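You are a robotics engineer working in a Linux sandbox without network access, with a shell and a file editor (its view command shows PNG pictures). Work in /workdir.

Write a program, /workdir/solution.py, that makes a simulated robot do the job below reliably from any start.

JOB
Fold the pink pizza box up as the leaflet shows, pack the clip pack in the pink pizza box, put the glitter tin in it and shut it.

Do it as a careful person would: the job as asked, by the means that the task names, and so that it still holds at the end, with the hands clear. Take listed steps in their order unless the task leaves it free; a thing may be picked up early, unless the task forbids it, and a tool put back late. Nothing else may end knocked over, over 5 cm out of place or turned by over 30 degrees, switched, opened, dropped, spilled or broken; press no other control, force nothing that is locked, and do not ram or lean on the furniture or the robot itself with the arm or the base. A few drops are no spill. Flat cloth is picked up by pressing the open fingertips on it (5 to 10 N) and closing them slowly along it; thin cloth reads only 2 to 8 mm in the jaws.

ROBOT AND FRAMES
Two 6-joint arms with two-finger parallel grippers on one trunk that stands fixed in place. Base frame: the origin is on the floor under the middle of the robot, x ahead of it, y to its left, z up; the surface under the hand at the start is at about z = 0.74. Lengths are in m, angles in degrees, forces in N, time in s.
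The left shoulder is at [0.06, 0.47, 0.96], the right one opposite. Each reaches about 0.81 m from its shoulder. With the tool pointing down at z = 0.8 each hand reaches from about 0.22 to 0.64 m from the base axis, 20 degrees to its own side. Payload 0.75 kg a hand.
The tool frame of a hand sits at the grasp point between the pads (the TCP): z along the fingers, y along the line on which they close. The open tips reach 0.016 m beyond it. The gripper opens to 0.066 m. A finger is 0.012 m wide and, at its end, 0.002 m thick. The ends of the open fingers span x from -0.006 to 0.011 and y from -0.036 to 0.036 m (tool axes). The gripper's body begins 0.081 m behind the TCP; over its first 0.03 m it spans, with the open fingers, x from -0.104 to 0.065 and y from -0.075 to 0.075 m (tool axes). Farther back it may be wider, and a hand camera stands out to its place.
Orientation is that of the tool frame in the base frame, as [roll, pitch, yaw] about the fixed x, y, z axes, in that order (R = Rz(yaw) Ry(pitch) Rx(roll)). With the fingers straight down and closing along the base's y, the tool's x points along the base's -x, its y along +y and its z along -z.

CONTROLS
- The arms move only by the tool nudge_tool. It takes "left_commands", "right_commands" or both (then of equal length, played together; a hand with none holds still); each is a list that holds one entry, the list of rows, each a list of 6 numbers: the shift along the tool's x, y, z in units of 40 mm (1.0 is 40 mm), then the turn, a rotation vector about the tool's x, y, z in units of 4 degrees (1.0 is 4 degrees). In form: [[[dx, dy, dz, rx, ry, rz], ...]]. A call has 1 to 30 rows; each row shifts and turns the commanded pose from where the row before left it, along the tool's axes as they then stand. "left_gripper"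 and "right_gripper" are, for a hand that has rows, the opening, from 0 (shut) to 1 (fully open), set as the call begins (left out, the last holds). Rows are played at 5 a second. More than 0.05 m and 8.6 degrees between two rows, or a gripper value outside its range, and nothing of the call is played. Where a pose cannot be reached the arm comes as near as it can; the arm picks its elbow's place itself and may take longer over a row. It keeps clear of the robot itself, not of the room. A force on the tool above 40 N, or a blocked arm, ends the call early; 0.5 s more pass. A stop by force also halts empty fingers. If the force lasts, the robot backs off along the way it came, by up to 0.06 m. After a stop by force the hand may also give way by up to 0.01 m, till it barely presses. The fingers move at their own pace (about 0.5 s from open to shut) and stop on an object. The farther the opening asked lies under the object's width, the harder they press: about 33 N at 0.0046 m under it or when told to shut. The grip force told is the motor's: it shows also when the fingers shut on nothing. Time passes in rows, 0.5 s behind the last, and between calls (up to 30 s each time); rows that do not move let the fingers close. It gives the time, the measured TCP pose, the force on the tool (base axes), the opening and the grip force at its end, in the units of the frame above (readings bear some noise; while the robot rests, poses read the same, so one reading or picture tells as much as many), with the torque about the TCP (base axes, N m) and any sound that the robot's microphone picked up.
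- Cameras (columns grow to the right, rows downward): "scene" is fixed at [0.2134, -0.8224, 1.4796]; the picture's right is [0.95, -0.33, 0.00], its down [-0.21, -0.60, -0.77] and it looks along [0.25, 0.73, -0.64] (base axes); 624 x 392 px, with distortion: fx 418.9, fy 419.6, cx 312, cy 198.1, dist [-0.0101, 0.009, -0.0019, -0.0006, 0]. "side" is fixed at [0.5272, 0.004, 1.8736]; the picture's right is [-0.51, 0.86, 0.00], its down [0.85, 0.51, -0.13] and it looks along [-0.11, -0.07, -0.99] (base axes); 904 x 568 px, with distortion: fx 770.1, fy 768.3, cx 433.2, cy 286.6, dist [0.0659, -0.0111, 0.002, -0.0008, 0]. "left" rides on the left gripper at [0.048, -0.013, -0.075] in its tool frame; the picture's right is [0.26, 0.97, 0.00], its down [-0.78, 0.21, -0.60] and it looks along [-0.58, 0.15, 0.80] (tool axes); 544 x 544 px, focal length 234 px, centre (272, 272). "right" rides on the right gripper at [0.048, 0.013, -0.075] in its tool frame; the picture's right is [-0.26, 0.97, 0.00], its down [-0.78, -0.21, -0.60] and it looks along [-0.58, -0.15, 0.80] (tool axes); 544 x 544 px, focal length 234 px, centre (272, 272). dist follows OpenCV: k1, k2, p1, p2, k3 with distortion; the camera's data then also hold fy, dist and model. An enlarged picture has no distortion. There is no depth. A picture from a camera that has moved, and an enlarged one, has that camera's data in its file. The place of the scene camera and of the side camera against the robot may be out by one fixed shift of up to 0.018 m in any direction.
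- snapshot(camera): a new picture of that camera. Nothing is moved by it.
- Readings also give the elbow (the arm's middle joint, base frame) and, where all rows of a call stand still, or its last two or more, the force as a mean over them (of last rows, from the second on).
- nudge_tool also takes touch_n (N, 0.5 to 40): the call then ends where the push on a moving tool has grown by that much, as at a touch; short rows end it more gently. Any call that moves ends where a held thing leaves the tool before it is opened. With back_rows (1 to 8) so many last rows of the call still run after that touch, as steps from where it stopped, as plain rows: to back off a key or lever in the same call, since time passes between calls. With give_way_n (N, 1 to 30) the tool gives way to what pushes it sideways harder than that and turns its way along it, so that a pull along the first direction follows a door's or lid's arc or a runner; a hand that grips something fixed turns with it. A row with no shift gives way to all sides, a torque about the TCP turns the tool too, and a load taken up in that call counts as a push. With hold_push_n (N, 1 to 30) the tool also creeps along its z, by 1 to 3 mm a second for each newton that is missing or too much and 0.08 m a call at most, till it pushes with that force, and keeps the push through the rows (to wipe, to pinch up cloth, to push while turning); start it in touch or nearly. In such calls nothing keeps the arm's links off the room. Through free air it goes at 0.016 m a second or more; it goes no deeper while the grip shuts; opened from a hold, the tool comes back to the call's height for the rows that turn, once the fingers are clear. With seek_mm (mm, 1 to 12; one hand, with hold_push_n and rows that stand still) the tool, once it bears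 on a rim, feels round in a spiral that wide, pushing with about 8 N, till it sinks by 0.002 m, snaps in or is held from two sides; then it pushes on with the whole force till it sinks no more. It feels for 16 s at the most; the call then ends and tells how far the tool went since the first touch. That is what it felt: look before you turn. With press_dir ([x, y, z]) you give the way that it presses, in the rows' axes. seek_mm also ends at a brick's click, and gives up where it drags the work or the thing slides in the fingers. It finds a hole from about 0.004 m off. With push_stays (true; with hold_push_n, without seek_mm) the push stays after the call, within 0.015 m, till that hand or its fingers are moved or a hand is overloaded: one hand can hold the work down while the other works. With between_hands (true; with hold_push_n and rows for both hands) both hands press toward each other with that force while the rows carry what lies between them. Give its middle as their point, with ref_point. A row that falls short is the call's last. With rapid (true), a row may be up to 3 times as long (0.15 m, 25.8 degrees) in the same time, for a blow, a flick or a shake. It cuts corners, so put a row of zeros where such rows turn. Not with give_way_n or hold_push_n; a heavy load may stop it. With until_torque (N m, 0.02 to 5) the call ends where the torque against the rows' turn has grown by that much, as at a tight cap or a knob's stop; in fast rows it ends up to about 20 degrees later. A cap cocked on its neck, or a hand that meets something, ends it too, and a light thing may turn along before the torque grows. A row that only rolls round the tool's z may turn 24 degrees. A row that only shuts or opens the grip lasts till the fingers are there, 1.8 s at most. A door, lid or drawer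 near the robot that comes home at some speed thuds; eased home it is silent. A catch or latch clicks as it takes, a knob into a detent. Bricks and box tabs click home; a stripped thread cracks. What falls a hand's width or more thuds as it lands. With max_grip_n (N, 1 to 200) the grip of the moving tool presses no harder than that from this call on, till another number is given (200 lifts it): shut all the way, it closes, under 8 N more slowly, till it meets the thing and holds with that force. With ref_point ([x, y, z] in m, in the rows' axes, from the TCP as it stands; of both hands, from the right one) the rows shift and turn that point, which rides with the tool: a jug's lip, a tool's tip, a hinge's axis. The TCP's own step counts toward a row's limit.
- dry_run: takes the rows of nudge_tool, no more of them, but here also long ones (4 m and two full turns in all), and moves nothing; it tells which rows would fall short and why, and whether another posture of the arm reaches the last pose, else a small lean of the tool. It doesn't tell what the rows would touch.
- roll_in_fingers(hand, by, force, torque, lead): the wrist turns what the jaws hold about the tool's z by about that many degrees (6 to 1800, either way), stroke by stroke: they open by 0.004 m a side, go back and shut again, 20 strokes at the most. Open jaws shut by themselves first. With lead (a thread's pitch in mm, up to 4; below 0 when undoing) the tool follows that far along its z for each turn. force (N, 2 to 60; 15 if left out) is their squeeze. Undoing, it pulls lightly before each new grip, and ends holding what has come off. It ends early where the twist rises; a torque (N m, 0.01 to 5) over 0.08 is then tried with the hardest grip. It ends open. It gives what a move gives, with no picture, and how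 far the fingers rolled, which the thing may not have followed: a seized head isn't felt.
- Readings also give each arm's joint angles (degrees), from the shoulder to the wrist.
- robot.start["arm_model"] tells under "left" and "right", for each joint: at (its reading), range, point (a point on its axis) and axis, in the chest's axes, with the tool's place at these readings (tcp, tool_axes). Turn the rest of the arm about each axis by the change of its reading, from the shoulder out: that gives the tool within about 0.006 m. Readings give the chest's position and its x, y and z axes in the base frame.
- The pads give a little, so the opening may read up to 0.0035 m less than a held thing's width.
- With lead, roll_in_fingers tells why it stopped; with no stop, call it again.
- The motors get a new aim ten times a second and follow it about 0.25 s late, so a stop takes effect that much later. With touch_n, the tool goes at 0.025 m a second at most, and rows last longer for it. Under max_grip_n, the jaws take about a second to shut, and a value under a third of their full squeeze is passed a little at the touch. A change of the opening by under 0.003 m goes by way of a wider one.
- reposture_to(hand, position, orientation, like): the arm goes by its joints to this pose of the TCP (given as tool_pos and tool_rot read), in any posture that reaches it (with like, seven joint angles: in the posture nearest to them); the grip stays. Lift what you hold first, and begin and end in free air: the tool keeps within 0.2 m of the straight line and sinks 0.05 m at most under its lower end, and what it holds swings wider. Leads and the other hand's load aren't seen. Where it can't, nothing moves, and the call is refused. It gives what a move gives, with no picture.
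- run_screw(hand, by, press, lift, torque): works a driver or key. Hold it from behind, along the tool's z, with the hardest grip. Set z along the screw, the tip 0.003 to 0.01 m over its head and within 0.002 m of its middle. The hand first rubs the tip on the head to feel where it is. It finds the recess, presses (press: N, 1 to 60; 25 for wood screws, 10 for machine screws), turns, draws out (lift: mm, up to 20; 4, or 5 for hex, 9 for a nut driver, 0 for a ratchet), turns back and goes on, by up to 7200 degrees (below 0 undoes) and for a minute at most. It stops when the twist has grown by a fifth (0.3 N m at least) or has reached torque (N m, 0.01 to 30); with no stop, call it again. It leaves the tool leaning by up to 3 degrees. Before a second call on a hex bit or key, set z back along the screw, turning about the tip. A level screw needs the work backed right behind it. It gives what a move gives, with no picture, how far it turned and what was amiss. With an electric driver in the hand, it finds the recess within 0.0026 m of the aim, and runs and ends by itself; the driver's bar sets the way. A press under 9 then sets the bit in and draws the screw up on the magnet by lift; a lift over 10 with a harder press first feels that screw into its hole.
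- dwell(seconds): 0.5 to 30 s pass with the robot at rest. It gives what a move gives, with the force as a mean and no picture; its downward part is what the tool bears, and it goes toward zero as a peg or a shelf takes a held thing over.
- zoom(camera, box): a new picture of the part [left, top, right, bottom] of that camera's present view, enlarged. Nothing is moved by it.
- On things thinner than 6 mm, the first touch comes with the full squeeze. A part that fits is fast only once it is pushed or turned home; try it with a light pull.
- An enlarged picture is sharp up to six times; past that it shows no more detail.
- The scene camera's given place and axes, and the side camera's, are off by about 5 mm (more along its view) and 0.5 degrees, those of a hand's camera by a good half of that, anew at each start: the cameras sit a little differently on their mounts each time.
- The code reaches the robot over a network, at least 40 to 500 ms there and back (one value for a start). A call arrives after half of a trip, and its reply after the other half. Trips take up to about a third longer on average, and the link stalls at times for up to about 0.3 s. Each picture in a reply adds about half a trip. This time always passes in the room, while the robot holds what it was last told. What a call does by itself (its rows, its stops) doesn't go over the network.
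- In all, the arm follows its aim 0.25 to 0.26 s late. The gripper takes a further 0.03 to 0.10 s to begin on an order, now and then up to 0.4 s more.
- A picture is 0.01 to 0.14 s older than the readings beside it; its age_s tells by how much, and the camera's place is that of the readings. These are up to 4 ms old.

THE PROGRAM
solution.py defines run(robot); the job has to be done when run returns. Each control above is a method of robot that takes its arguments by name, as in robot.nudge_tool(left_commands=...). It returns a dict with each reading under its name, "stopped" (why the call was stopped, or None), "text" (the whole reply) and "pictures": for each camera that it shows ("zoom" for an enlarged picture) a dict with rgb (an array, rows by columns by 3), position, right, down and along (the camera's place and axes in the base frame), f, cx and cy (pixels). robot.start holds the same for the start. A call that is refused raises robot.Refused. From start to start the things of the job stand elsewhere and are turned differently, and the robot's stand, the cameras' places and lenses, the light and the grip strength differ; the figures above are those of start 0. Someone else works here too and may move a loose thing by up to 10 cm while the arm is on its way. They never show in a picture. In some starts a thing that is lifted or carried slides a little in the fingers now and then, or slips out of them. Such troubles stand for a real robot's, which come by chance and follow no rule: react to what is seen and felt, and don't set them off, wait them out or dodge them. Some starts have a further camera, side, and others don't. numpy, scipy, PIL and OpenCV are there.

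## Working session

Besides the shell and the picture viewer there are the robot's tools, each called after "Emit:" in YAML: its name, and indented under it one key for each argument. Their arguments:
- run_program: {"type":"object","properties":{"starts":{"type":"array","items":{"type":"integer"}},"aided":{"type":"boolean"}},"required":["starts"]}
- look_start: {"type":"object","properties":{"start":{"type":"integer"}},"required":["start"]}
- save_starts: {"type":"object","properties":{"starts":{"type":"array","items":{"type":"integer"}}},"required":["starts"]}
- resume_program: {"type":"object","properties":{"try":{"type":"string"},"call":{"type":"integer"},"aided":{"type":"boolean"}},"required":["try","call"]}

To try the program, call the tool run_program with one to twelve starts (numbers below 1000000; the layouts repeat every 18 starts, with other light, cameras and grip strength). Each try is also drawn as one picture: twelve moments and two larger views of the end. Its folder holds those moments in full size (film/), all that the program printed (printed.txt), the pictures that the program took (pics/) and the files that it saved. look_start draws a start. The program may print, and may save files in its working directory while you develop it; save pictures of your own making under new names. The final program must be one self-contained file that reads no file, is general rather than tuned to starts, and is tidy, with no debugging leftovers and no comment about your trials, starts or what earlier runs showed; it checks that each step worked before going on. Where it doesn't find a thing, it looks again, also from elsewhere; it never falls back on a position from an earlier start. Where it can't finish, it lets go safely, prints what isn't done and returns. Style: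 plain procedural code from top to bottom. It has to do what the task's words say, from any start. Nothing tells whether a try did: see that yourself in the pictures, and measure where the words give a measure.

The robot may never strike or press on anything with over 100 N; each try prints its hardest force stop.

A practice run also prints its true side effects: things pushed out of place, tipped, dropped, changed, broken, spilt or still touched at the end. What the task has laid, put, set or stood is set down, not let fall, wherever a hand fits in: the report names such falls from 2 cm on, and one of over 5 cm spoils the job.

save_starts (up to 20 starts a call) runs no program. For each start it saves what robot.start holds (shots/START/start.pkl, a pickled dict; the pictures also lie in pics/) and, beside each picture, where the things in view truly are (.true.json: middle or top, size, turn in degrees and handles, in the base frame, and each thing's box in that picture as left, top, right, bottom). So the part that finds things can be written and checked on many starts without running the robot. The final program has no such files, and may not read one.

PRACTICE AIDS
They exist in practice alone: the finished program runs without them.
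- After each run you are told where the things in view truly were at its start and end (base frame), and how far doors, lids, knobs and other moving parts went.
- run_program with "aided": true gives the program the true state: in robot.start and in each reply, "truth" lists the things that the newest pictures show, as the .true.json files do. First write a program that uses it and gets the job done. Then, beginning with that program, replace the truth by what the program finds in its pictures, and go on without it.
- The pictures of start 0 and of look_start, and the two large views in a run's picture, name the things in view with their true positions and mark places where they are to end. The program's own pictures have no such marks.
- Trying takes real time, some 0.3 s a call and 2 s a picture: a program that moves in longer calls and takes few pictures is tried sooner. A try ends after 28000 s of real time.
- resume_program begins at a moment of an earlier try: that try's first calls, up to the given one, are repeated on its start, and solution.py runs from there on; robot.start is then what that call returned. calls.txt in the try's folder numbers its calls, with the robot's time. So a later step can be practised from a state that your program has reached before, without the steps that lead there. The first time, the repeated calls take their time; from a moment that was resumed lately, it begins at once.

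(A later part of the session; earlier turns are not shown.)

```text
truly, parts that move: pink pizza box left side turns from 90 (shut) to 0 (open) degrees: 0 at the start, 0 to 147.7 on the way, 89.5 at the end; pink pizza box left back ear turns from 90 (shut) to 0 (open) degrees: 0 at the start, -27.4 to 164.4 on the way, 89.4 at the end; pink pizza box back wall turns from 90 (shut) to 0 (open) degrees: -0 at the start, -0.2 to 90.6 on the way, 87.3 at the end; pink pizza box inner wall turns from 90 (shut) to 0 (open) degrees: 0 at the start, 0 to 106.6 on the way, 93.8 at the end; pink pizza box left front ear turns from 90 (shut) to 0 (open) degrees: -0 at the start, -27 to 168.6 on the way, 89.6 at the end; pink pizza box front wall turns from 90 (shut) to 0 (open) degrees: -0 at the start, -0.4 to 91.1 on the way, 89.4 at the end; pink pizza box wall top turns from 90 (shut) to 0 (open) degrees: -0 at the start, -0.5 to 98.1 on the way, 85.3 at the end; pink pizza box left lid wing turns from 90 (shut) to 0 (open) degrees: 0 at the start, 0 to 172 on the way, 97.1 at the end
The box is folded, packed and shut.

start 17: the program ran to its end; ended at 819 s after 535 calls; force stops 4, the hardest at 43 N; side effects: none; picture: runs/038_start17/film.png
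truly, at the start (base frame, m): pink pizza box middle [0.391, -0.077, 0.741], turned 179.0 degrees; clip pack middle [0.44, 0.299, 0.754], turned -63.0 degrees; pink pizza box inside top [0.391, -0.079, 0.743], turned 179.0 degrees; glitter tin middle [0.325, 0.251, 0.754], turned -77.0 degrees; pink pizza box right side middle [0.265, -0.076, 0.741], turned to 0.0 degrees (shut 90.0, open 0.0); pink pizza box front wall middle [0.392, 0.054, 0.741], turned to -0.0 degrees (shut 90.0, open 0.0); pink pizza box right front ear middle [0.266, 0.056, 0.741], turned to -0.0 degrees (shut 90.0, open 0.0); pink pizza box back wall middle [0.39, -0.208, 0.741], turned to -0.0 degrees (shut 90.0, open 0.0); pink pizza box wall top middle [0.392, 0.082, 0.741], turned to -0.0 degrees (shut 90.0, open 0.0); pink pizza box right back ear middle [0.264, -0.207, 0.741], turned to 0.0 degrees (shut 90.0, open 0.0); pink pizza box left side middle [0.517, -0.078, 0.741], turned to 0.0 degrees (shut 90.0, open 0.0); pink pizza box inner wall middle [0.392, 0.109, 0.741], turned to 0.0 degrees (shut 90.0, open 0.0); goods tray middle [0.39, 0.278, 0.745], turned -67.0 degrees; pink pizza box left front ear middle [0.518, 0.054, 0.741], turned to -0.0 degrees (shut 90.0, open 0.0); pink pizza box left back ear middle [0.516, -0.209, 0.741], turned to 0.0 degrees (shut 90.0, open 0.0); pink pizza box lid middle [0.389, -0.334, 0.741], turned to 0.0 degrees (shut 90.0, open 0.0)
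truly, at the end (base frame, m): pink pizza box middle [0.398, -0.096, 0.741], turned -178.0 degrees; clip pack middle [0.354, -0.081, 0.753], turned 2.0 degrees; glitter tin middle [0.439, -0.061, 0.753], turned 0.0 degrees; goods tray middle [0.39, 0.277, 0.745], turned -67.0 degrees; pink pizza box wall top middle [0.394, 0.008, 0.791], turned to 82.0 degrees (shut 90.0, open 0.0); pink pizza box right front ear middle [0.322, 0.005, 0.766], turned to 89.6 degrees (shut 90.0, open 0.0); pink pizza box front wall middle [0.394, 0.011, 0.766], turned to 89.5 degrees (shut 90.0, open 0.0); pink pizza box inner wall middle [0.394, 0.004, 0.767], turned to 97.1 degrees (shut 90.0, open 0.0); pink pizza box right back ear middle [0.327, -0.201, 0.766], turned to 90.2 degrees (shut 90.0, open 0.0); pink pizza box lid flap middle [0.394, 0.001, 0.764], turned to 88.9 degrees (shut 90.0, open 0.0); pink pizza box back wall middle [0.402, -0.202, 0.766], turned to 90.4 degrees (shut 90.0, open 0.0); pink pizza box left front ear middle [0.466, 0.01, 0.766], turned to 89.6 degrees (shut 90.0, open 0.0); pink pizza box left back ear middle [0.476, -0.196, 0.766], turned to 89.8 degrees (shut 90.0, open 0.0); pink pizza box lid middle [0.398, -0.1, 0.787], turned to 91.4 degrees (shut 90.0, open 0.0); pink pizza box right side middle [0.296, -0.099, 0.766], turned to 89.4 degrees (shut 90.0, open 0.0); pink pizza box right lid wing middle [0.302, -0.101, 0.768], turned to 93.7 degrees (shut 90.0, open 0.0)
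truly, parts that move: pink pizza box right side turns from 90 (shut) to 0 (open) degrees: 0 at the start, 0 to 148.3 on the way, 89.4 at the end; pink pizza box front wall turns from 90 (shut) to 0 (open) degrees: -0 at the start, -0.4 to 91 on the way, 89.5 at the end; pink pizza box right front ear turns from 90 (shut) to 0 (open) degrees: -0 at the start, -25.8 to 172 on the way, 89.6 at the end; pink pizza box back wall turns from 90 (shut) to 0 (open) degrees: -0 at the start, -0.7 to 90.6 on the way, 90.4 at the end; pink pizza box wall top turns from 90 (shut) to 0 (open) degrees: -0 at the start, -0.4 to 98.9 on the way, 82 at the end; pink pizza box right back ear turns from 90 (shut) to 0 (open) degrees: 0 at the start, -25.9 to 170 on the way, 90.2 at the end; pink pizza box left side turns from 90 (shut) to 0 (open) degrees: 0 at the start, 0 to 147.3 on the way, 90 at the end; pink pizza box inner wall turns from 90 (shut) to 0 (open) degrees: 0 at the start, 0 to 109 on the way, 97.1 at the end
The box is folded, packed and shut.
```

```bash
cd /workdir; for s in 6 16; do echo == $s; grep -E "SEEN.* (nw|fw|flap)=" runs/038_start$s/log.txt | grep -oE " (nw|fw|flap)=-?[0-9]+\(-?[0-9]+\)(~[0-9]+)?" | tr -d '\n' | cut -c1-900; echo; done; grep -n "CP\|nw=" runs/038_start6/log.txt | sed -n '/CP back_ears/,$p' | cut -c1-200 | tail -42
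```

```text
== 6
 nw=16(17)~3 nw=36(36) nw=107(81)~7 nw=79(81) nw=95(95) fw=6(6)~4 fw=15(14)~4 fw=17(15)~3 fw=20(16)~3 fw=28(27) fw=41(40) fw=72(71) fw=72(73) fw=76(77) fw=36(95)~6 nw=95(83) fw=47(95)~7 nw=95(83) fw=25(95)~7 nw=95(83) fw=25(95)~7 nw=95(83) fw=41(95)~7 nw=95(83) fw=31(95)~7 nw=95(83) fw=95(95) nw=95(83) nw=95(83) flap=20(18)~3 nw=95(83) flap=38(37) nw=95(83) flap=85(83) nw=95(83)

== 16
 nw=-0(0)~5 nw=-0(0) nw=0(1)~5 nw=1(1) nw=17(17)~3 nw=33(32) nw=78(78) nw=108(91)~7 nw=90(91) fw=6(1)~5 fw=1(1) fw=11(12)~4 fw=12(12) fw=26(23)~3 fw=71(71) fw=69(69) fw=97(98) flap=22(18)~3 flap=38(35) flap=82(80) flap=80(89)

249:first_stroke n295 t491 r -106,-232,17 e2,-2,-0 F-12,-3,22 w44.4 nw=42 B413,-103,-1
250:ease_off n296 t492 r -106,-231,17 e-1,-1,-1 F-0,-0,4 w41.4 nw=19 B413,-103,-1
251:ease_off n297 t492 r -111,-231,18 e1,-1,-1 F3,-0,3 w55.2 nw=17 B414,-102,-1
255:SEEN n301 r 183/191 P411,-100,-1 d-2,2 nw=16(17)~3 0.9s
259:stroke n305 t506 r -101,-231,19 e-5,-1,1 F-10,-4,26 w39.6 nw=70 B415,-102,-1
261:ease_off n307 t508 r -106,-231,20 e-5,-1,-1 F-4,0,8 w51.1 nw=36 B415,-102,-1
265:SEEN n311 r 180/188 P414,-99,0 d-1,2 nw=36(36) 0.8s
268:stroke n314 t518 r -100,-232,4 e2,-2,1 F-2,-1,18 w51.8 nw=40 B416,-101,0
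269:stroke n315 t520 r -85,-231,14 e1,-1,-1 F-4,-2,19 w27.6 nw=112 B416,-101,0
270:stroke n316 t521 r -81,-231,10 e-3,-1,1 F-4,-2,20 w11.9 nw=139 B416,-101,0
271:stroke n317 t522 r -81,-231,9 e-6,-1,3 F-8,-2,28 w7.4 nw=150 B416,-101,0
273:ease_off n319 t525 r -87,-231,14 e-3,-1,-0 F-1,0,6 w26.3 nw=107 B417,-101,0
274:ease_off n320 t526 r -92,-230,17 e1,-1,-1 F2,2,6 w45.5 nw=81 B418,-100,1
278:UNSEEN n324 r 215/272 P416,-97,1 d-2,3 nw=107(81)~7 2.8s
279:SEEN n326 r 274/288 P417,-97,1 d-1,3 nw=79(81) 0.8s
282:stroke n330 t544 r -78,-231,4 e2,-1,0 F-3,-3,19 w45.2 nw=86 B419,-100,1
283:stroke n331 t545 r -68,-231,17 e1,-1,-0 F-2,-1,21 w33.3 nw=130 B419,-100,1
284:stroke n332 t547 r -64,-231,11 e-1,-1,-1 F-2,-2,22 w16.3 nw=157 B419,-100,1
286:stroke n334 t550 l -0,103,27 e2,4,-3 F1,1,-0 w8.3 nw=164 B421,-99,1
288:ease_off n335 t551 r -61,-231,8 e-5,-1,0 F-8,-3,21 w6.6 nw=168 B421,-99,1
289:ease_off n336 t552 r -67,-229,16 e2,1,-0 F2,1,8 w36.5 nw=112 B425,-97,2
290:ease_off n337 t553 r -81,-230,19 e2,0,-1 F4,2,4 w65.8 nw=95 B425,-97,2
293:SEEN n340 r 202/204 P413,-99,-0 d-2,2 nw=95(95) 0.9s
400:ease_off n447 t718 l -2,105,27 e-4,-1,-3 F3,-4,7 w8.1 fw=99 nw=83 B355,-103,-5
407:UNSEEN n453 r 33/187 P347,-98,-9 d-10,3 fw=36(95)~6 nw=95(83) 2.7s
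408:UNSEEN n455 r 57/130 P347,-95,-7 d-10,6 fw=47(95)~7 nw=95(83) 2.3s
409:UNSEEN n457 r 34/159 P350,-102,-9 d-8,-0 fw=25(95)~7 nw=95(83) 2.3s
410:UNSEEN n459 r 58/181 P348,-102,-8 d-9,-2 fw=25(95)~7 nw=95(83) 2.7s
411:UNSEEN n461 r 37/160 P350,-98,-8 d-7,2 fw=41(95)~7 nw=95(83) 2.0s
412:UNSEEN n463 r 61/174 P353,-102,-8 d-5,-2 fw=31(95)~7 nw=95(83) 2.7s
413:SEEN n463 r 132/156 P353,-99,-4 d-5,2 fw=95(95) nw=95(83) 2.4s
416:SEEN n467 r 64/80 P371,-97,2 d-2,4 nw=95(83) 0.9s
425:SEEN n476 r 59/59 P372,-97,2 d-3,4 flap=20(18)~3 nw=95(83) 0.6s
434:SEEN n485 r 69/69 P372,-97,2 d-3,4 flap=38(37) nw=95(83) 0.6s
447:SEEN n498 r 48/51 P371,-97,2 d-3,3 flap=85(83) nw=95(83) 0.6s
448:CP wings_and_flap 498 t809
466:CP back_wall 518 t846
485:CP clip_pack 543 t895
498:CP glitter_tin 558 t922
527:shut_lid n593 t983 r 11,-82,76 e11,-17,-3 F-0,-10,2 w0.0 fbe=93 nbe=93 nw=82 B400,-86,6 z4 tilt2
544:shut_lid n613 t1019 r 23,-71,85 e23,-36,-2 F-2,-17,7 w0.0 fbe=106 nbe=106 nw=81 B411,-76,8 z9 tilt5
571:shut_lid n645 t1076 r 1,-293,176 e1,-0,-2 F0,0,-2 w0.0 fbe=88 lid=19 nbe=89 nw=80 B392,-88,2
```

```bash
cd /workdir && sed -n '/CP front_wall/,/!! Setback/p' runs/038_start10/log.txt | cut -c1-200
```

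```text
CP front_wall 198 t335
hold_wall n199 t338 r 105,62,30 e-2,-2,-2 F-3,-3,2 w1.8 front=36 B337,-106,1
hold_wall n200 t339 r 101,-35,30 e-0,-1,-2 F-2,-2,17 w1.8  B337,-106,1
release n201 t341 r 99,-37,21 e-3,-3,-11 F-1,-1,-0 w66.1 far=84 B337,-106,1
release n202 t342 r 102,-51,60 e1,0,-2 F2,1,-1 w66.1  B337,-106,1
rise n203 t343 r 100,-51,108 e-1,-0,-2 F-2,-1,-1 w66.1  B337,-106,1
stand_on n205 t346 r 0,-46,6 e0,-1,-0 F-2,-3,5 w66.0  B338,-105,1
stand_on n206 t347 r 1,-45,6 e1,-0,-1 F-5,-5,18 w66.0  B338,-105,1
stand_on n207 t348 r 1,-45,6 e1,-0,-1 F-1,2,18 w66.0  B338,-104,1
SEEN n209 l 208/210 P339,-104,1 d2,-0 front=35(36) top=2(1)~5 inner=2(1)~5 1.3s
roll_front n211 t355 l -1,226,41 e-1,0,-1 F-2,1,1 w50.0  B338,-104,1
roll_front n212 t357 l 1,108,67 e1,2,-2 F-1,6,6 w50.0 ffe=112 front=92 inner=13 nfe=107 top=18 B338,-105,1
roll_front n213 t358 l 1,100,59 e1,-0,-1 F-1,4,6 w50.3 top=34 B338,-105,1
roll_front n214 t359 l 1,98,56 e1,-1,1 F-1,2,6 w50.9 ffe=110 nfe=105 top=47 B338,-105,1
roll_front n215 t360 l 1,96,54 e1,-3,2 F1,-1,9 w29.4 ffe=101 inner=10 nfe=99 top=53 B338,-105,1
roll_front n216 t362 l 0,97,35 e0,-2,-1 F-0,0,13 w30.0 ffe=93 front=90 inner=82 near=84 nfe=93 top=44 B338,-105,1
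roll_front n217 t364 l -6,93,31 e-6,-2,-4 F-1,2,3 w39.8 far=85 ffe=89 front=87 inner=78 nfe=89 top=49 B338,-105,1
roll_front n218 t366 l -5,92,27 e-5,-2,-1 F-2,6,8 w34.4 ffe=92 front=90 inner=90 nfe=92 top=48 B338,-105,1
CUT n219 row 2 (left hand): the held thing left the tool; the commanded pose is now
CUT n220 row 1 (left hand): the held thing left the tool; the commanded pose is now
roll_front n220 t368 r 1,-47,6 e0,0,0 F1,1,3 w66.1 ffe=90 front=88 nfe=90 top=46 B339,-105,1
roll_front n220 t368 l -4,94,33 e0,0,0 F-2,2,2 w31.5  B339,-105,1
seat_tabs n221 t369 l 2,92,30 e2,-5,18 F-5,9,24 w16.8 far=86 ffe=91 front=90 inner=109 near=86 nfe=91 top=50 B343,-112,0
seat_tabs n222 t371 l 3,94,25 e3,-5,12 F2,-4,6 w9.4 far=88 ffe=90 inner=120 near=88 nfe=90 top=59 B343,-113,0
seat_tabs n223 t373 l 3,96,24 e3,-7,12 F-1,1,13 w8.3  B343,-113,0
seat_tabs n224 t374 l 0,100,12 e0,-4,0 F2,-3,9 w9.5 top=60 B342,-109,0
rise n225 t376 r -1,-46,107 e-2,0,-3 F1,0,-1 w66.1 inner=119 B342,-109,0
press_tabs n226 t378 l -1,104,9 e-1,-0,-2 F3,-6,4 w9.2  B342,-105,1
TIGHT right press_tabs 28 room 7 ease 1.00
UNSEEN n228 r 39/56 P340,-105,1 d-2,-1 top=81(61) inner=98(119) near=82(88) 0.6s
rise n229 t382 r 82,53,115 e-2,0,-3 F-0,-0,-2 w66.1  B341,-105,1
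SEEN n231 r 139/157 P344,-103,1 d3,1 top=81(61) inner=98(119) 0.2s
press_tabs n233 t388 r 82,104,58 e-2,-0,-0 F-6,-5,5 w0.0  B342,-104,1
press_tabs n234 t389 r 82,105,57 e-2,0,-1 F-1,-2,25 w0.0 inner=117 top=63 B342,-104,1
press_tabs n235 t390 r 83,105,72 e-1,0,-2 F5,4,-1 w0.0  B342,-104,1
press_tabs n236 t392 r 84,102,57 e0,-0,-1 F-2,-1,2 w0.0  B342,-104,1
press_tabs n237 t393 r 87,96,49 e2,-6,-9 F-1,-1,20 w0.0 inner=115 top=65 B342,-104,1
press_tabs n238 t394 r 85,100,72 e1,-2,-1 F5,3,-1 w0.0  B342,-104,1
press_tabs n239 t395 r 84,105,57 e-0,-2,-1 F-6,-5,3 w0.0  B342,-104,1
press_tabs n240 t397 r 87,98,49 e3,-9,-9 F-3,-7,28 w0.0 inner=113 top=67 B343,-103,2
press_tabs n241 t398 r 83,105,70 e-1,-1,-4 F4,3,-2 w0.0  B343,-103,2
press_tabs n242 t399 r 85,105,59 e1,0,1 F0,-1,2 w0.0  B343,-103,2
press_tabs n243 t401 r 88,98,49 e4,-6,-9 F3,2,26 w0.0  B343,-103,2
press_tabs n244 t402 r 86,102,70 e2,-3,-3 F2,2,-3 w0.0  B343,-103,2
press_tabs n245 t404 r 86,32,108 e2,-1,-2 F4,3,-2 w0.0  B343,-103,2
release n246 t405 l -6,106,10 e-2,2,-2 F1,0,1 w33.3 front=88 inner=98 top=51 B343,-92,2
release n247 t407 l -19,103,39 e-1,2,-4 F2,-6,-0 w33.7 back=3 top=49 B332,-92,3 z17 tilt7
rise n248 t409 l -19,102,106 e-1,1,-4 F-0,0,0 w31.2 inner=100 B330,-90,3 z65 tilt14
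rise n249 t410 r 85,31,119 e1,-2,-3 F1,1,-2 w0.0 back=0 far=84 ffe=88 front=52 inner=70 near=82 nfe=88 top=38 B333,-102,3
rise n251 t414 l -19,102,114 e-1,1,-4 F0,0,-3 w30.5  B333,-102,3
open_jaws n253 t417 l -45,141,169 e-2,1,-9 F0,-2,-1 w65.8  B333,-102,3
SEEN n254 l 145/200 P334,-101,2 d2,0 front=35(52) top=47(38)~6 inner=66(70)~6 3.4s
!! Setback at the inner wall and its tabs: the tabs have not clicked home.
```

```bash
cd /workdir && for d in runs/038_start{2,3,4,5,6,9,11,12,14,16,17} runs/036_start{0,1,7,13,15}; do echo "== $d $(sed -n '1,/CP front_wall/p' $d/log.txt | grep -oE ' (near|far|nfe|ffe)=-?[0-9]+( |$)' | awk -F= '{a[$1]=$2} END{for(k in a) printf "%s=%s",k,a[k]}')"; sed -n '/CP front_wall/,/CP inner_wall/p' $d/log.txt | grep -E "^roll_front|CUT" | head -9 | sed -E 's/roll_front n[0-9]+ t[0-9]+ l //; s/ B[-0-9,]+//; s/ F[-0-9,]+//' | tail -n +2 | tr '\n' '|' | cut -c1-620; echo; done
```

```text
== runs/038_start2  far=89  near=89  ffe=86  nfe=90 
1,108,67 e1,2,-2 w49.5 ffe=91 front=91 inner=13 nfe=92 top=21|1,101,60 e1,1,0 w49.9 top=36|1,98,56 e1,-1,1 w50.2 ffe=94 top=49|0,98,53 e0,-1,1 w29.6 front=89 inner=9 nfe=90 top=60|0,98,35 e0,-1,-1 w29.5 far=92 inner=20 near=90 nfe=91 top=97|-2,93,34 e-2,-1,-1 w39.8 ffe=92 front=90 inner=19|-2,91,29 e-2,-3,1 w34.6 inner=33 top=99|0,93,25 e0,-2,7 w29.9 ffe=91 inner=42 top=97|

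== runs/038_start3  far=90  near=83  ffe=89  nfe=90 
2,108,67 e2,2,-1 w50.1 ffe=102 front=92 inner=11 nfe=101 top=13|2,102,60 e2,2,0 w50.5 ffe=107 inner=13 nfe=106 top=24|2,98,57 e2,-1,2 w50.6 top=39|1,97,55 e1,-2,2 w28.5 ffe=94 front=89 inner=10 nfe=94 top=48|1,98,39 e1,-1,3 w28.7 far=90 ffe=90 front=81 inner=13 near=90 nfe=90 top=93|2,94,38 e2,-0,2 w39.4 far=92 ffe=95 front=88 inner=14 near=92 nfe=95 top=96|3,91,36 e3,-3,8 w33.5 inner=27 top=94|3,91,30 e3,-3,12 w29.4 ffe=90 inner=35 nfe=90 top=98|

== runs/038_start4  far=90  near=88  ffe=89  nfe=89 
3,110,67 e3,3,-1 w49.7 ffe=94 front=91 inner=13 nfe=99 top=19|3,101,60 e3,1,0 w50.1 top=36|3,98,56 e3,-1,1 w50.3 ffe=97 top=49|2,97,53 e2,-2,1 w29.8 front=89 inner=10 nfe=90 top=59|2,99,36 e2,-1,0 w29.7 far=91 ffe=93 front=88 inner=23 near=91 nfe=92 top=96|-4,92,35 e-4,-2,-1 w39.6 front=90 inner=20 top=98|-3,91,29 e-3,-3,1 w34.0 inner=35|-2,93,28 e-2,-2,10 w28.1 inner=42|

== runs/038_start5  far=89  near=88  ffe=88  nfe=90 
1,110,65 e1,3,-3 w50.0 ffe=94 front=91 inner=13 nfe=99 top=21|1,101,58 e1,1,-2 w50.1 top=38|1,99,54 e1,-0,-0 w50.1 ffe=96 top=50|0,98,52 e0,-1,-0 w29.2 front=89 inner=9 nfe=90 top=62|-0,100,36 e-0,0,-0 w29.2 far=91 ffe=93 inner=20 near=90 top=96|-4,91,35 e-4,-3,-1 w39.9 ffe=94 inner=18 top=97|-4,92,29 e-4,-2,1 w34.8 ffe=92 inner=34|-1,93,27 e-1,-2,9 w30.2 front=90 inner=40|

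== runs/038_start6  far=89  near=113  ffe=87  nfe=90 
0,109,65 e0,2,-3 w50.0 ffe=92 front=91 inner=13 nfe=94 top=20|0,101,59 e0,0,-1 w50.3 top=36|0,98,55 e0,-1,0 w50.7 ffe=94 top=49|-1,98,51 e-1,-1,-2 w29.3 ffe=92 front=86 inner=10 nfe=89 top=67|-0,97,34 e-0,-2,-2 w29.5 far=91 inner=28 top=93|-3,92,33 e-3,-2,-3 w40.7 ffe=90 front=88 inner=23 top=96|CUT n240 row 3 (left hand): the held thing left the tool; the commanded pose is now|roll_front n241 t404 r 3,-51,8 e2,-1,1 w65.8 inner=31|

== runs/038_start9  far=90  near=85  ffe=90  nfe=89 
1,109,67 e1,2,-1 w50.0 ffe=92 front=91 inner=13 nfe=91 top=20|1,100,59 e1,-0,-0 w50.7 top=37|1,98,55 e1,-1,1 w50.7 nfe=94 top=50|0,98,52 e0,-1,-0 w29.0 ffe=90 front=87 inner=9 nfe=92 top=66|-0,98,36 e-0,-2,-0 w28.7 far=90 ffe=91 front=88 inner=24 near=91 top=97|-2,93,35 e-2,-1,-1 w39.9 front=90 inner=21|-1,91,29 e-1,-3,1 w34.2 inner=35 top=98|CUT n245 row 2 (left hand): the held thing left the tool; the commanded pose is now|

== runs/038_start11  far=90  near=85  ffe=88  nfe=89 
-0,107,67 e-0,1,-2 w50.2 ffe=101 front=92 inner=13 nfe=108 top=19|-0,99,60 e-0,-2,-0 w50.2 nfe=110 top=36|-0,97,55 e-0,-2,1 w50.3 ffe=99 nfe=106 top=49|-1,96,52 e-1,-3,-0 w28.5 ffe=98 front=90 inner=11 nfe=96 top=59|-1,97,35 e-1,-3,-1 w28.8 far=91 ffe=93 front=89 inner=22 near=92 nfe=93 top=98|-4,91,33 e-4,-3,-3 w40.1 front=90|-3,90,26 e-3,-4,-2 w34.0 ffe=91 inner=37 nfe=92|-2,92,20 e-2,-3,2 w30.8 inner=47|

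== runs/038_start12  far=90  near=90  ffe=88  nfe=91 
3,106,71 e3,-1,3 w50.5 front=71 inner=16 top=46|3,98,67 e3,-2,7 w50.0 front=73 inner=11 top=57|3,95,64 e3,-4,10 w50.2 front=74 top=62|3,94,61 e3,-5,9 w26.7 ffe=91 front=87 inner=7 top=48|CUT n223 row 3 (left hand): the force on the tool passed its limit at 40 N (the rea|roll_front n224 t419 r 3,-52,7 e4,-4,0 w65.4 ffe=96 front=91 near=89 nfe=103 top=46|3,90,61 e1,0,0 w26.7 |-1,191,68 e-1,0,-0 w49.7 |

== runs/038_start14  far=90  near=87  ffe=88  nfe=89 
2,108,67 e2,1,-2 w49.4 ffe=97 front=91 inner=13 near=86 nfe=105 top=20|2,100,59 e2,-1,-1 w50.0 nfe=107 top=37|2,97,56 e2,-2,1 w50.0 top=49|1,96,53 e1,-3,1 w29.2 inner=10 nfe=94 top=59|1,98,36 e1,-1,-0 w29.4 far=92 ffe=93 front=88 inner=22 near=92 top=96|-3,91,34 e-3,-3,-2 w40.4 front=89 nfe=92 top=98|-3,91,27 e-3,-3,-0 w34.3 ffe=92 inner=38|CUT n252 row 2 (left hand): the held thing left the tool; the commanded pose is now|

== runs/038_start16  far=90  near=86  ffe=86  nfe=89 
-0,110,67 e-0,4,-1 w49.8 ffe=98 front=91 inner=12 nfe=101 top=18|-0,101,60 e-0,0,-0 w50.2 ffe=99 nfe=102 top=36|-0,97,55 e-0,-2,0 w50.2 top=51|-1,96,52 e-1,-3,-1 w29.4 ffe=97 inner=10 nfe=96 top=62|-1,97,34 e-1,-2,-2 w29.4 far=91 ffe=92 front=89 inner=24 near=91 nfe=93 top=98|-3,93,34 e-3,-1,-2 w40.7 inner=22|CUT n244 row 3 (left hand): the held thing left the tool; the commanded pose is now|roll_front n245 t393 r 5,-50,6 e2,-2,-0 w65.5 ffe=90 inner=38 nfe=91|

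== runs/038_start17  far=89  near=85  ffe=89  nfe=89 
1,109,66 e1,2,-3 w49.7 ffe=99 front=91 inner=13 nfe=98 top=22|1,101,59 e1,1,-1 w50.4 top=38|1,98,55 e1,-1,1 w50.5 top=50|-0,98,52 e-0,-1,-1 w29.8 ffe=94 front=89 inner=10 nfe=95 top=62|-0,98,35 e-0,-1,-1 w29.8 far=91 ffe=93 inner=21 near=91 nfe=93 top=98|-3,92,35 e-3,-2,-1 w39.9 front=90 inner=18|-3,92,30 e-3,-2,2 w34.8 inner=33|CUT n254 row 2 (left hand): the held thing left the tool; the commanded pose is now|

== runs/036_start0  far=90  near=84  ffe=90  nfe=92 
-1,109,67 e-1,2,-1 w50.0 ffe=106 front=92 inner=13 nfe=104 top=18|-1,100,61 e-1,0,1 w50.6 top=34|-1,97,56 e-1,-2,1 w50.7 ffe=102 nfe=101 top=49|-1,96,52 e-1,-3,0 w28.9 ffe=96 front=90 inner=10 nfe=97 top=61|-1,97,36 e-1,-3,0 w28.8 far=92 ffe=94 inner=19 near=92 nfe=94 top=98|-5,91,35 e-5,-3,-1 w40.0 |-4,90,27 e-4,-4,-0 w34.3 inner=36 nfe=93|CUT n246 row 2 (left hand): the held thing left the tool; the commanded pose is now|

== runs/036_start1  far=90  near=82  ffe=85  nfe=90 
1,109,67 e1,2,-2 w49.8 far=87 ffe=95 front=91 inner=13 nfe=92 top=22|1,101,59 e1,0,-1 w50.2 nfe=94 top=39|1,98,55 e1,-1,0 w50.0 nfe=97 top=52|0,97,52 e0,-2,-0 w29.4 ffe=92 inner=11 nfe=100 top=61|0,98,39 e0,-2,3 w29.0 far=90 ffe=91 front=90 inner=14 near=92 nfe=98 top=94|0,91,38 e0,-3,2 w40.0 ffe=90 inner=15 nfe=96 top=96|0,92,27 e0,-2,-1 w35.1 inner=37 nfe=92 top=98|CUT n248 row 2 (left hand): the held thing left the tool; the commanded pose is now|

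== runs/036_start7  far=90  near=84  ffe=86  nfe=90 
1,108,65 e1,2,-4 w50.1 ffe=95 front=91 inner=13 nfe=93 top=20|1,100,58 e1,0,-2 w50.4 top=34|1,98,54 e1,-1,-1 w50.4 nfe=94 top=48|-0,97,51 e-0,-2,-1 w29.1 ffe=93 inner=9 nfe=96 top=56|-1,98,34 e-1,-1,-2 w29.3 far=91 ffe=92 front=88 inner=21 near=91 nfe=93 top=95|-2,94,34 e-2,-0,-2 w40.3 inner=17 top=97|-1,93,30 e-1,-1,2 w34.4 front=89 inner=30 top=98|CUT n247 row 2 (left hand): the held thing left the tool; the commanded pose is now|

== runs/036_start13  far=90  near=84  ffe=88  nfe=90 
0,109,67 e0,2,-2 w50.1 ffe=106 front=92 inner=13 nfe=102 top=18|1,100,60 e1,-0,0 w50.3 top=34|0,97,56 e0,-2,2 w50.7 top=46|-1,98,53 e-1,-1,0 w28.7 ffe=98 inner=10 nfe=97 top=54|-2,97,32 e-2,-3,-4 w29.6 far=91 ffe=93 inner=21 near=91 nfe=93 top=98|-4,92,34 e-4,-2,-2 w39.6 inner=18|-3,91,29 e-3,-3,1 w34.2 ffe=92 inner=31 nfe=92|-1,93,24 e-1,-2,6 w30.1 inner=41|

== runs/036_start15  far=89  near=85  ffe=88  nfe=91 
2,109,66 e2,2,-2 w49.8 ffe=102 front=91 inner=13 nfe=99 top=20|2,100,59 e2,0,-0 w50.4 top=35|2,98,56 e2,-1,1 w50.6 top=48|0,96,53 e0,-3,0 w29.8 ffe=94 inner=10 nfe=96 top=59|0,97,36 e0,-2,-0 w29.8 far=92 ffe=93 front=89 inner=18 near=92 nfe=94 top=97|-2,92,34 e-2,-3,-2 w40.2 front=90|-1,91,29 e-1,-3,1 w34.3 ffe=92 inner=34 nfe=92 top=99|CUT n215 row 2 (left hand): the held thing left the tool; the commanded pose is now|
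```

```bash
cd /workdir && sed -n '/CP front_ears/,/CP inner_wall/p' runs/038_start12/log.txt | cut -c1-170 | grep -v "^rise\|^release" | head -70; for d in runs/038_start* runs/036_start{0,1,7,13,15}; do echo "$d $(sed -n '1,/CP side_walls/p' $d/log.txt | grep SEEN | grep -oE ' (near|far)=-?[0-9]+\(-?[0-9]+\)' | awk -F'[=(]' '$2>60 && $1!=p {printf "%s",""} $2>60 {printf "%s",$0}' | cut -c1-250)"; done
```

```text
CP front_ears 191 t362
SEEN n192 l 201/214 P330,-200,-0 d1,-0 front=1(0) top=-1(-0)~6 inner=-1(0)~6 nbe=-0(-39) 1.4s
hold_wall n193 t366 r 103,-35,30 e-4,-1,-2 F1,1,3 w1.9  B329,-200,0
SEEN n194 l 201/216 P330,-200,-0 d1,-0 nbe=-0(-39) 0.4s
raise_front n196 t372 r 97,-35,77 e-1,-0,-2 F4,1,-2 w2.0 far=88 B330,-199,0 z29 tilt11
raise_front n197 t374 l 42,204,12 e2,4,-3 F-2,5,2 w0.0  B332,-202,0 z29 tilt12
raise_front n198 t376 r 107,-36,33 e-0,-2,1 F-3,-2,1 w1.8 far=90 front=10 inner=5 top=5 B332,-201,0 z4 tilt1
raise_front n199 t377 r 106,-37,30 e-0,-2,-2 F1,-1,14 w1.8  B332,-202,0
raise_front n200 t380 l 40,117,88 e0,1,-2 F-3,5,0 w0.0 front=79 inner=6 top=7 B332,-202,0
raise_front n201 t382 l 40,194,97 e0,-0,-3 F2,-3,-2 w0.0 front=38 inner=1 top=1 B332,-202,0
open_jaws n204 t387 l -39,195,167 e0,3,-11 F0,-0,-2 w65.7  B332,-202,0
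SEEN n205 l 185/202 P333,-203,0 d2,-1 front=37(38) top=2(1)~5 inner=2(1)~5 nbe=-0(-39) 1.5s
CP front_wall 205 t387
hold_wall n206 t391 r 110,63,30 e1,-1,-2 F-3,-1,1 w1.8  B339,-103,0
hold_wall n207 t392 r 105,-33,30 e2,-1,-2 F-2,-4,18 w1.8  B340,-102,0
stand_on n212 t400 r 1,-46,7 e1,-1,1 F-2,-2,3 w65.6  B340,-102,0
stand_on n213 t401 r 2,-46,7 e2,-1,0 F-5,-6,20 w65.9  B340,-101,0
stand_on n214 t402 r 2,-46,7 e2,-1,0 F1,-2,22 w65.9  B340,-101,0
SEEN n216 l 196/218 P341,-101,0 d2,-1 front=36(37) top=2(1)~5 inner=2(1)~5 nbe=-0(-39) 1.1s
roll_front n218 t410 l -2,226,44 e-2,2,0 F-1,2,1 w49.7  B340,-101,0
roll_front n219 t412 l 3,106,71 e3,-1,3 F1,2,5 w50.5 front=71 inner=16 top=46 B343,-103,-1
roll_front n220 t414 l 3,98,67 e3,-2,7 F-4,7,14 w50.0 front=73 inner=11 top=57 B343,-103,-1
roll_front n221 t415 l 3,95,64 e3,-4,10 F-3,5,14 w50.2 front=74 top=62 B343,-103,-1
roll_front n222 t416 l 3,94,61 e3,-5,9 F0,-0,16 w26.7 ffe=91 front=87 inner=7 top=48 B343,-103,-1
CUT n223 row 3 (left hand): the force on the tool passed its limit at 40 N (the rea
roll_front n224 t419 r 3,-52,7 e4,-4,0 F5,1,16 w65.4 ffe=96 front=91 near=89 nfe=103 top=46 B344,-104,-1
roll_front n224 t419 l 3,90,61 e1,0,0 F-1,1,4 w26.7  B344,-104,-1
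!! Setback at the inner wall and its tabs: the inner wall does not go down.
!!   run > inner_wall > roll_front
open_jaws n232 t433 l -46,160,175 e-1,1,-3 F-1,1,-1 w66.0  B340,-105,-1
SEEN n233 l 281/312 P341,-104,-1 d1,0 front=49(48) top=24(30)~5 inner=9(3)~5 1.3s
stand_on n235 t439 r 3,-45,7 e3,0,1 F-3,-4,5 w65.5  B340,-104,-1
stand_on n236 t440 r 3,-44,7 e3,1,-0 F-4,-6,22 w65.5  B341,-103,-1
stand_on n237 t441 r 3,-44,7 e3,1,-0 F0,-1,20 w65.5  B341,-103,-1
SEEN n239 l 211/251 P342,-104,-1 d1,-1 front=48(48) top=23(30)~5 inner=10(3)~6 nbe=-0(-39) 3.4s
roll_front n241 t450 l -1,191,68 e-1,0,-0 F-1,2,1 w49.7  B341,-103,-1
roll_front n242 t452 l -0,108,67 e-0,1,-2 F-2,3,4 w50.1 front=81 inner=6 top=45 B341,-103,-1
roll_front n243 t454 l -1,101,58 e-1,1,-2 F-1,2,5 w50.4 front=82 inner=9 top=55 B341,-103,-1
roll_front n244 t455 l -1,98,54 e-1,-1,-1 F-1,2,6 w50.7 front=84 inner=11 top=62 B341,-103,-1
roll_front n245 t457 l -1,97,50 e-1,-2,-2 F0,-0,9 w28.9 ffe=98 front=90 inner=10 B341,-103,-1
roll_front n246 t458 l -1,99,35 e-1,-1,-1 F-2,3,14 w29.0 far=91 ffe=92 front=89 inner=19 near=90 top=97 B341,-103,-1
roll_front n247 t460 l -3,94,35 e-3,-1,-1 F-2,2,5 w40.1 front=90 inner=17 nfe=90 B341,-103,-1
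roll_front n248 t462 l -2,91,31 e-2,-3,3 F-3,5,8 w34.8 inner=29 top=98 B341,-103,-1
roll_front n249 t463 l -2,92,29 e-2,-3,11 F-1,2,9 w31.0 ffe=91 inner=34 B341,-103,-1
seat_tabs n250 t465 l 0,97,26 e0,0,14 F-8,14,20 w18.8 inner=59 B342,-104,-2
seat_tabs n251 t467 l 1,97,27 e1,-1,14 F-5,8,16 w17.4 top=97 B342,-104,-2
seat_tabs n252 t468 l 1,97,25 e1,-2,14 F-6,11,18 w19.6  B342,-104,-2
seat_tabs n253 t470 l 1,97,27 e1,-1,14 F-5,8,14 w17.3 ffe=90 inner=60 B342,-104,-2
seat_tabs n254 t472 l 1,97,25 e1,-2,13 F-7,12,19 w20.2  B342,-104,-2
seat_tabs n255 t474 l 2,98,26 e2,0,11 F-4,6,14 w17.2 far=90 front=89 inner=63 top=96 B342,-104,-2
seat_tabs n256 t476 l 2,97,22 e2,-2,11 F-7,13,17 w20.6 front=90 inner=70 top=90 B342,-104,-2
seat_tabs n257 t479 l 2,99,22 e2,1,8 F-2,4,8 w16.2 far=89 front=89 inner=79 top=85 B342,-104,-2
seat_tabs n258 t481 l 2,98,19 e2,-2,8 F-5,8,11 w19.2 ffe=92 front=91 inner=85 nfe=92 top=80 B342,-104,-2
seat_tabs n259 t483 l 3,100,19 e3,1,5 F3,-2,4 w12.4 ffe=90 inner=109 nfe=90 top=70 B342,-104,-2
seat_tabs n260 t486 l 3,103,17 e3,1,6 F-6,14,12 w11.3 inner=110 top=68 B342,-104,-2
NOTE n261  heard: click, click
seat_tabs n261 t488 l 3,103,12 e3,1,0 F4,-5,3 w9.6 inner=100 top=80 B342,-104,-2
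open_jaws n270 t502 l -46,140,169 e-1,2,-9 F-1,-1,-2 w65.6  B340,-106,-2
SEEN n271 l 201/223 P341,-107,-1 d1,-2 front=89(90) top=81(80)~8 inner=98(99)~8 far=87 1.8s
CP inner_wall 271 t502
runs/038_start10  far=71(71) far=83(83) near=75(75) near=82(82)
runs/038_start11  far=75(75) far=82(82) near=71(72) near=85(85)
runs/038_start12  far=67(67) far=83(83) near=76(75) near=91(91)
runs/038_start14  far=75(75) far=83(82) near=73(74) near=86(86)
runs/038_start16  far=69(69) far=68(69) far=84(85) near=73(73) near=85(86)
runs/038_start17  far=69(68) far=81(81) far=85(85) near=74(74) near=81(81) near=85(85)
runs/038_start2  far=71(71) far=84(85) near=75(76) near=88(88)
runs/038_start3  near=71(69) near=84(83) far=72(72) far=83(83)
runs/038_start4  far=74(74) far=82(82) near=76(76) near=88(88)
runs/038_start5  far=71(71) far=83(83) near=76(75) near=88(88)
runs/038_start6  far=72(72) far=85(85) near=80(67) near=66(67) near=80(81) near=91(91)
runs/038_start9  far=74(74) far=82(82) far=86(86) near=74(73) near=84(84)
runs/036_start0  near=70(70) near=71(71) near=84(84) far=70(70) far=75(75) far=84(84)
runs/036_start1  far=68(68) far=67(68) far=81(82) far=89(89) near=71(71) near=82(82)
runs/036_start7  far=69(68) far=68(68) far=81(82) far=86(86) near=73(72) near=85(84)
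runs/036_start13  far=75(75) far=85(85) near=74(74) near=84(84)
runs/036_start15  near=73(72) near=85(84) far=73(73) far=85(86)
```

```bash
cd /workdir && sed -n '362,408p' runs/038_start6/log.txt | cut -c1-150; echo; grep -E "^shut_lid|SEEN" runs/038_start16/log.txt | tail -17 | cut -c1-150
```

```text
ease_off n409 t663 r 90,-233,16 e1,-3,-1 F1,-0,4 w44.4 fw=71 B342,-102,-13
ease_off n410 t665 r 101,-232,19 e1,-2,-0 F-1,-1,1 w65.8  B342,-102,-13
ease_off n411 t666 r 103,-231,52 e-0,-1,-2 F-1,-1,1 w65.8  B342,-103,-13
rise n412 t668 r 103,-229,125 e-1,1,-5 F-0,-0,-2 w65.8  B342,-103,-13
SEEN n413 r 141/145 P339,-99,-12 d-3,4 fw=72(71) 0.9s
bear n414 t672 r 86,-231,15 e-0,-1,-1 F0,0,1 w65.8  B343,-103,-13
bear n415 t673 r 85,-232,5 e-1,-2,0 F-1,-2,20 w65.8  B343,-103,-12
stroke n416 t674 r 82,-232,4 e1,-2,-0 F3,-1,17 w55.7  B343,-103,-12
stroke n417 t676 r 70,-232,19 e-2,-2,-2 F-4,-4,26 w40.2 fw=123 B343,-103,-12
stroke n418 t678 r 65,-232,13 e1,-2,-2 F3,-1,20 w21.5 fw=151 B343,-103,-12
stroke n419 t679 r 61,-232,8 e3,-2,-1 F6,0,20 w5.7 fw=172 B343,-103,-12
ease_off n420 t680 r 57,-231,9 e1,-1,-0 F3,-2,5 w7.0  B343,-103,-12
ease_off n421 t681 r 64,-232,13 e-1,-2,-1 F3,-1,2 w25.2 fw=92 B344,-103,-12
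ease_off n422 t682 r 72,-231,17 e-2,-1,-1 F-2,0,5 w45.9  B343,-103,-12
ease_off n423 t684 r 80,-230,20 e-4,-0,-0 F-2,-2,0 w65.8 fw=62 B344,-103,-12
ease_off n424 t685 r 86,-230,53 e-0,0,-3 F-0,0,-2 w65.9 fw=72 B345,-104,-11
rise n425 t686 r 85,-229,125 e-2,1,-5 F-1,0,-2 w65.9  B345,-104,-11
SEEN n426 r 200/206 P342,-101,-11 d-2,3 fw=72(73) 0.9s
bear n427 t690 r 86,-229,14 e-0,1,-2 F-0,2,1 w65.9  B345,-104,-11
bear n428 t692 r 86,-230,4 e-0,0,0 F-2,-0,25 w65.6  B346,-104,-11
stroke n429 t693 r 80,-229,5 e-1,1,0 F2,1,12 w51.5 fw=75 B346,-104,-11
stroke n430 t695 r 69,-230,18 e-1,0,-2 F1,1,17 w37.9 fw=125 B346,-104,-11
stroke n431 t696 r 65,-230,12 e2,-0,-1 F6,2,14 w19.2 fw=154 B346,-104,-11
stroke n432 t697 r 62,-231,8 e5,-1,0 F8,1,15 w4.4 fw=172 B346,-104,-11
ease_off n433 t698 r 54,-229,8 e-1,1,-1 F0,0,-2 w2.3 fw=149 B346,-104,-11
ease_off n434 t699 r 62,-229,13 e-2,1,-1 F1,-1,4 w25.1 fw=96 B346,-104,-11
ease_off n435 t701 r 71,-229,17 e-3,1,-1 F-0,-1,4 w45.6  B346,-104,-11
ease_off n436 t702 r 80,-229,21 e-4,1,0 F-2,-1,1 w66.1 fw=60 B346,-104,-11
ease_off n437 t703 r 84,-231,53 e-2,-1,-2 F1,0,-2 w66.1 fw=76 B348,-104,-10
rise n438 t705 r 88,-228,128 e1,2,-2 F-0,-0,-2 w66.1  B348,-104,-10
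SEEN n439 r 198/206 P345,-101,-9 d-3,3 fw=76(77) 0.8s
bear n440 t708 r 84,-230,15 e-1,-0,-1 F0,1,1 w61.9  B348,-104,-10
bear n441 t710 r 84,-231,3 e-1,-1,0 F-3,-2,22 w61.8  B348,-104,-10
stroke n442 t711 r 79,-231,4 e-1,-1,0 F1,-0,16 w49.3 fw=79 B348,-104,-9
stroke n443 t713 r 68,-231,16 e-2,-1,-2 F-4,-1,22 w35.6 fw=129 B348,-104,-9
stroke n444 t714 r 62,-231,11 e-1,-1,-1 F2,-0,16 w16.5 fw=160 B348,-104,-9
stroke n445 t715 r 59,-231,9 e4,-1,3 F-2,-3,30 w0.8 fw=172 B348,-104,-9
CUT n446 row 1 (right hand): the held thing left the tool; the commanded pose is no
ease_off n447 t718 l -2,105,27 e-4,-1,-3 F3,-4,7 w8.1 fw=99 nw=83 B355,-103,-5
ease_off n447 t718 r 52,-228,6 e0,-0,0 F-0,0,1 w0.2  B355,-103,-5
ease_off n448 t718 r 63,-230,13 e0,-0,-0 F-0,0,-1 w23.1  B355,-103,-5
ease_off n449 t720 r 73,-232,17 e-0,-2,-1 F-1,-0,-2 w44.1  B356,-103,-4
ease_off n450 t721 r 85,-232,21 e1,-2,2 F0,-0,-1 w65.8  B356,-102,-5
ease_off n451 t723 r 87,-232,53 e0,-2,-1 F-3,-1,1 w65.8 fw=95 B356,-102,-4
rise n452 t725 r 86,-230,129 e-0,-0,-1 F0,-1,-1 w65.8  B357,-102,-4
UNSEEN n453 r 33/187 P347,-98,-9 d-10,3 fw=36(95)~6 nw=95(83) 2.7s
UNSEEN n455 r 57/130 P347,-95,-7 d-10,6 fw=47(95)~7 nw=95(83) 2.3s

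SEEN n549 l 189/189 P393,-90,1 d2,0 top=81(85) inner=98(94) 0.3s
shut_lid n556 t882 r 4,-119,77 e4,-3,2 F-2,-1,-2 w0.1 back=81 fbe=89 lid=2 B392,-88,2
shut_lid n557 t883 r 2,-102,75 e2,-3,0 F-1,-4,1 w0.1 back=90 fbe=90 lid=9 nbe=90 B392,-88,2
shut_lid n558 t884 r 3,-96,72 e3,-5,-0 F0,-5,4 w0.1 lid=21 B392,-88,2
shut_lid n559 t885 r 3,-91,70 e3,-6,-2 F0,-4,1 w0.1 lid=34 B392,-87,2
shut_lid n560 t886 r 0,-68,76 e0,-3,-3 F0,-3,-1 w0.1 fbe=92 lid=52 nbe=92 B392,-85,2
shut_lid n561 t887 r -0,-37,85 e-0,-2,-3 F-2,-3,2 w0.1 lid=62 B392,-85,2
shut_lid n562 t889 r 1,-0,91 e1,-1,-3 F-3,-3,1 w0.1 lid=68 B392,-86,2
shut_lid n563 t890 r -2,36,95 e-2,-0,-3 F-3,-3,1 w0.1 lid=72 nbe=91 B392,-86,2
shut_lid n564 t891 l -2,138,47 e-2,0,-3 F2,-3,-3 w66.0  B392,-86,2
shut_lid n565 t893 l -1,139,69 e-1,1,-3 F0,-0,-1 w0.0  B392,-86,2
shut_lid n566 t894 l 2,96,69 e2,5,-3 F-2,4,-0 w0.0 flap=110 B393,-86,2
shut_lid n567 t896 r 1,39,69 e1,-3,-2 F-2,-3,2 w0.1 back=87 flap=90 lid=87 nbe=89 B394,-93,2
shut_lid n568 t898 l 1,142,77 e1,2,-3 F3,-2,-2 w0.0  B394,-93,2
shut_lid n569 t899 r -0,46,49 e-0,-7,-8 F-4,-6,13 w0.1 back=91 far=90 flap=89 lid=91 nbe=91 B395,-90,2
shut_lid n570 t900 r 0,51,73 e0,-2,-2 F1,0,-2 w0.1 back=87 nbe=89 B395,-90,2
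SEEN n578 l 168/170 P397,-90,2 d2,-0 top=81(85) inner=98(94) back=87(87) lid=91(91) flap=80(89) 1.4s
```

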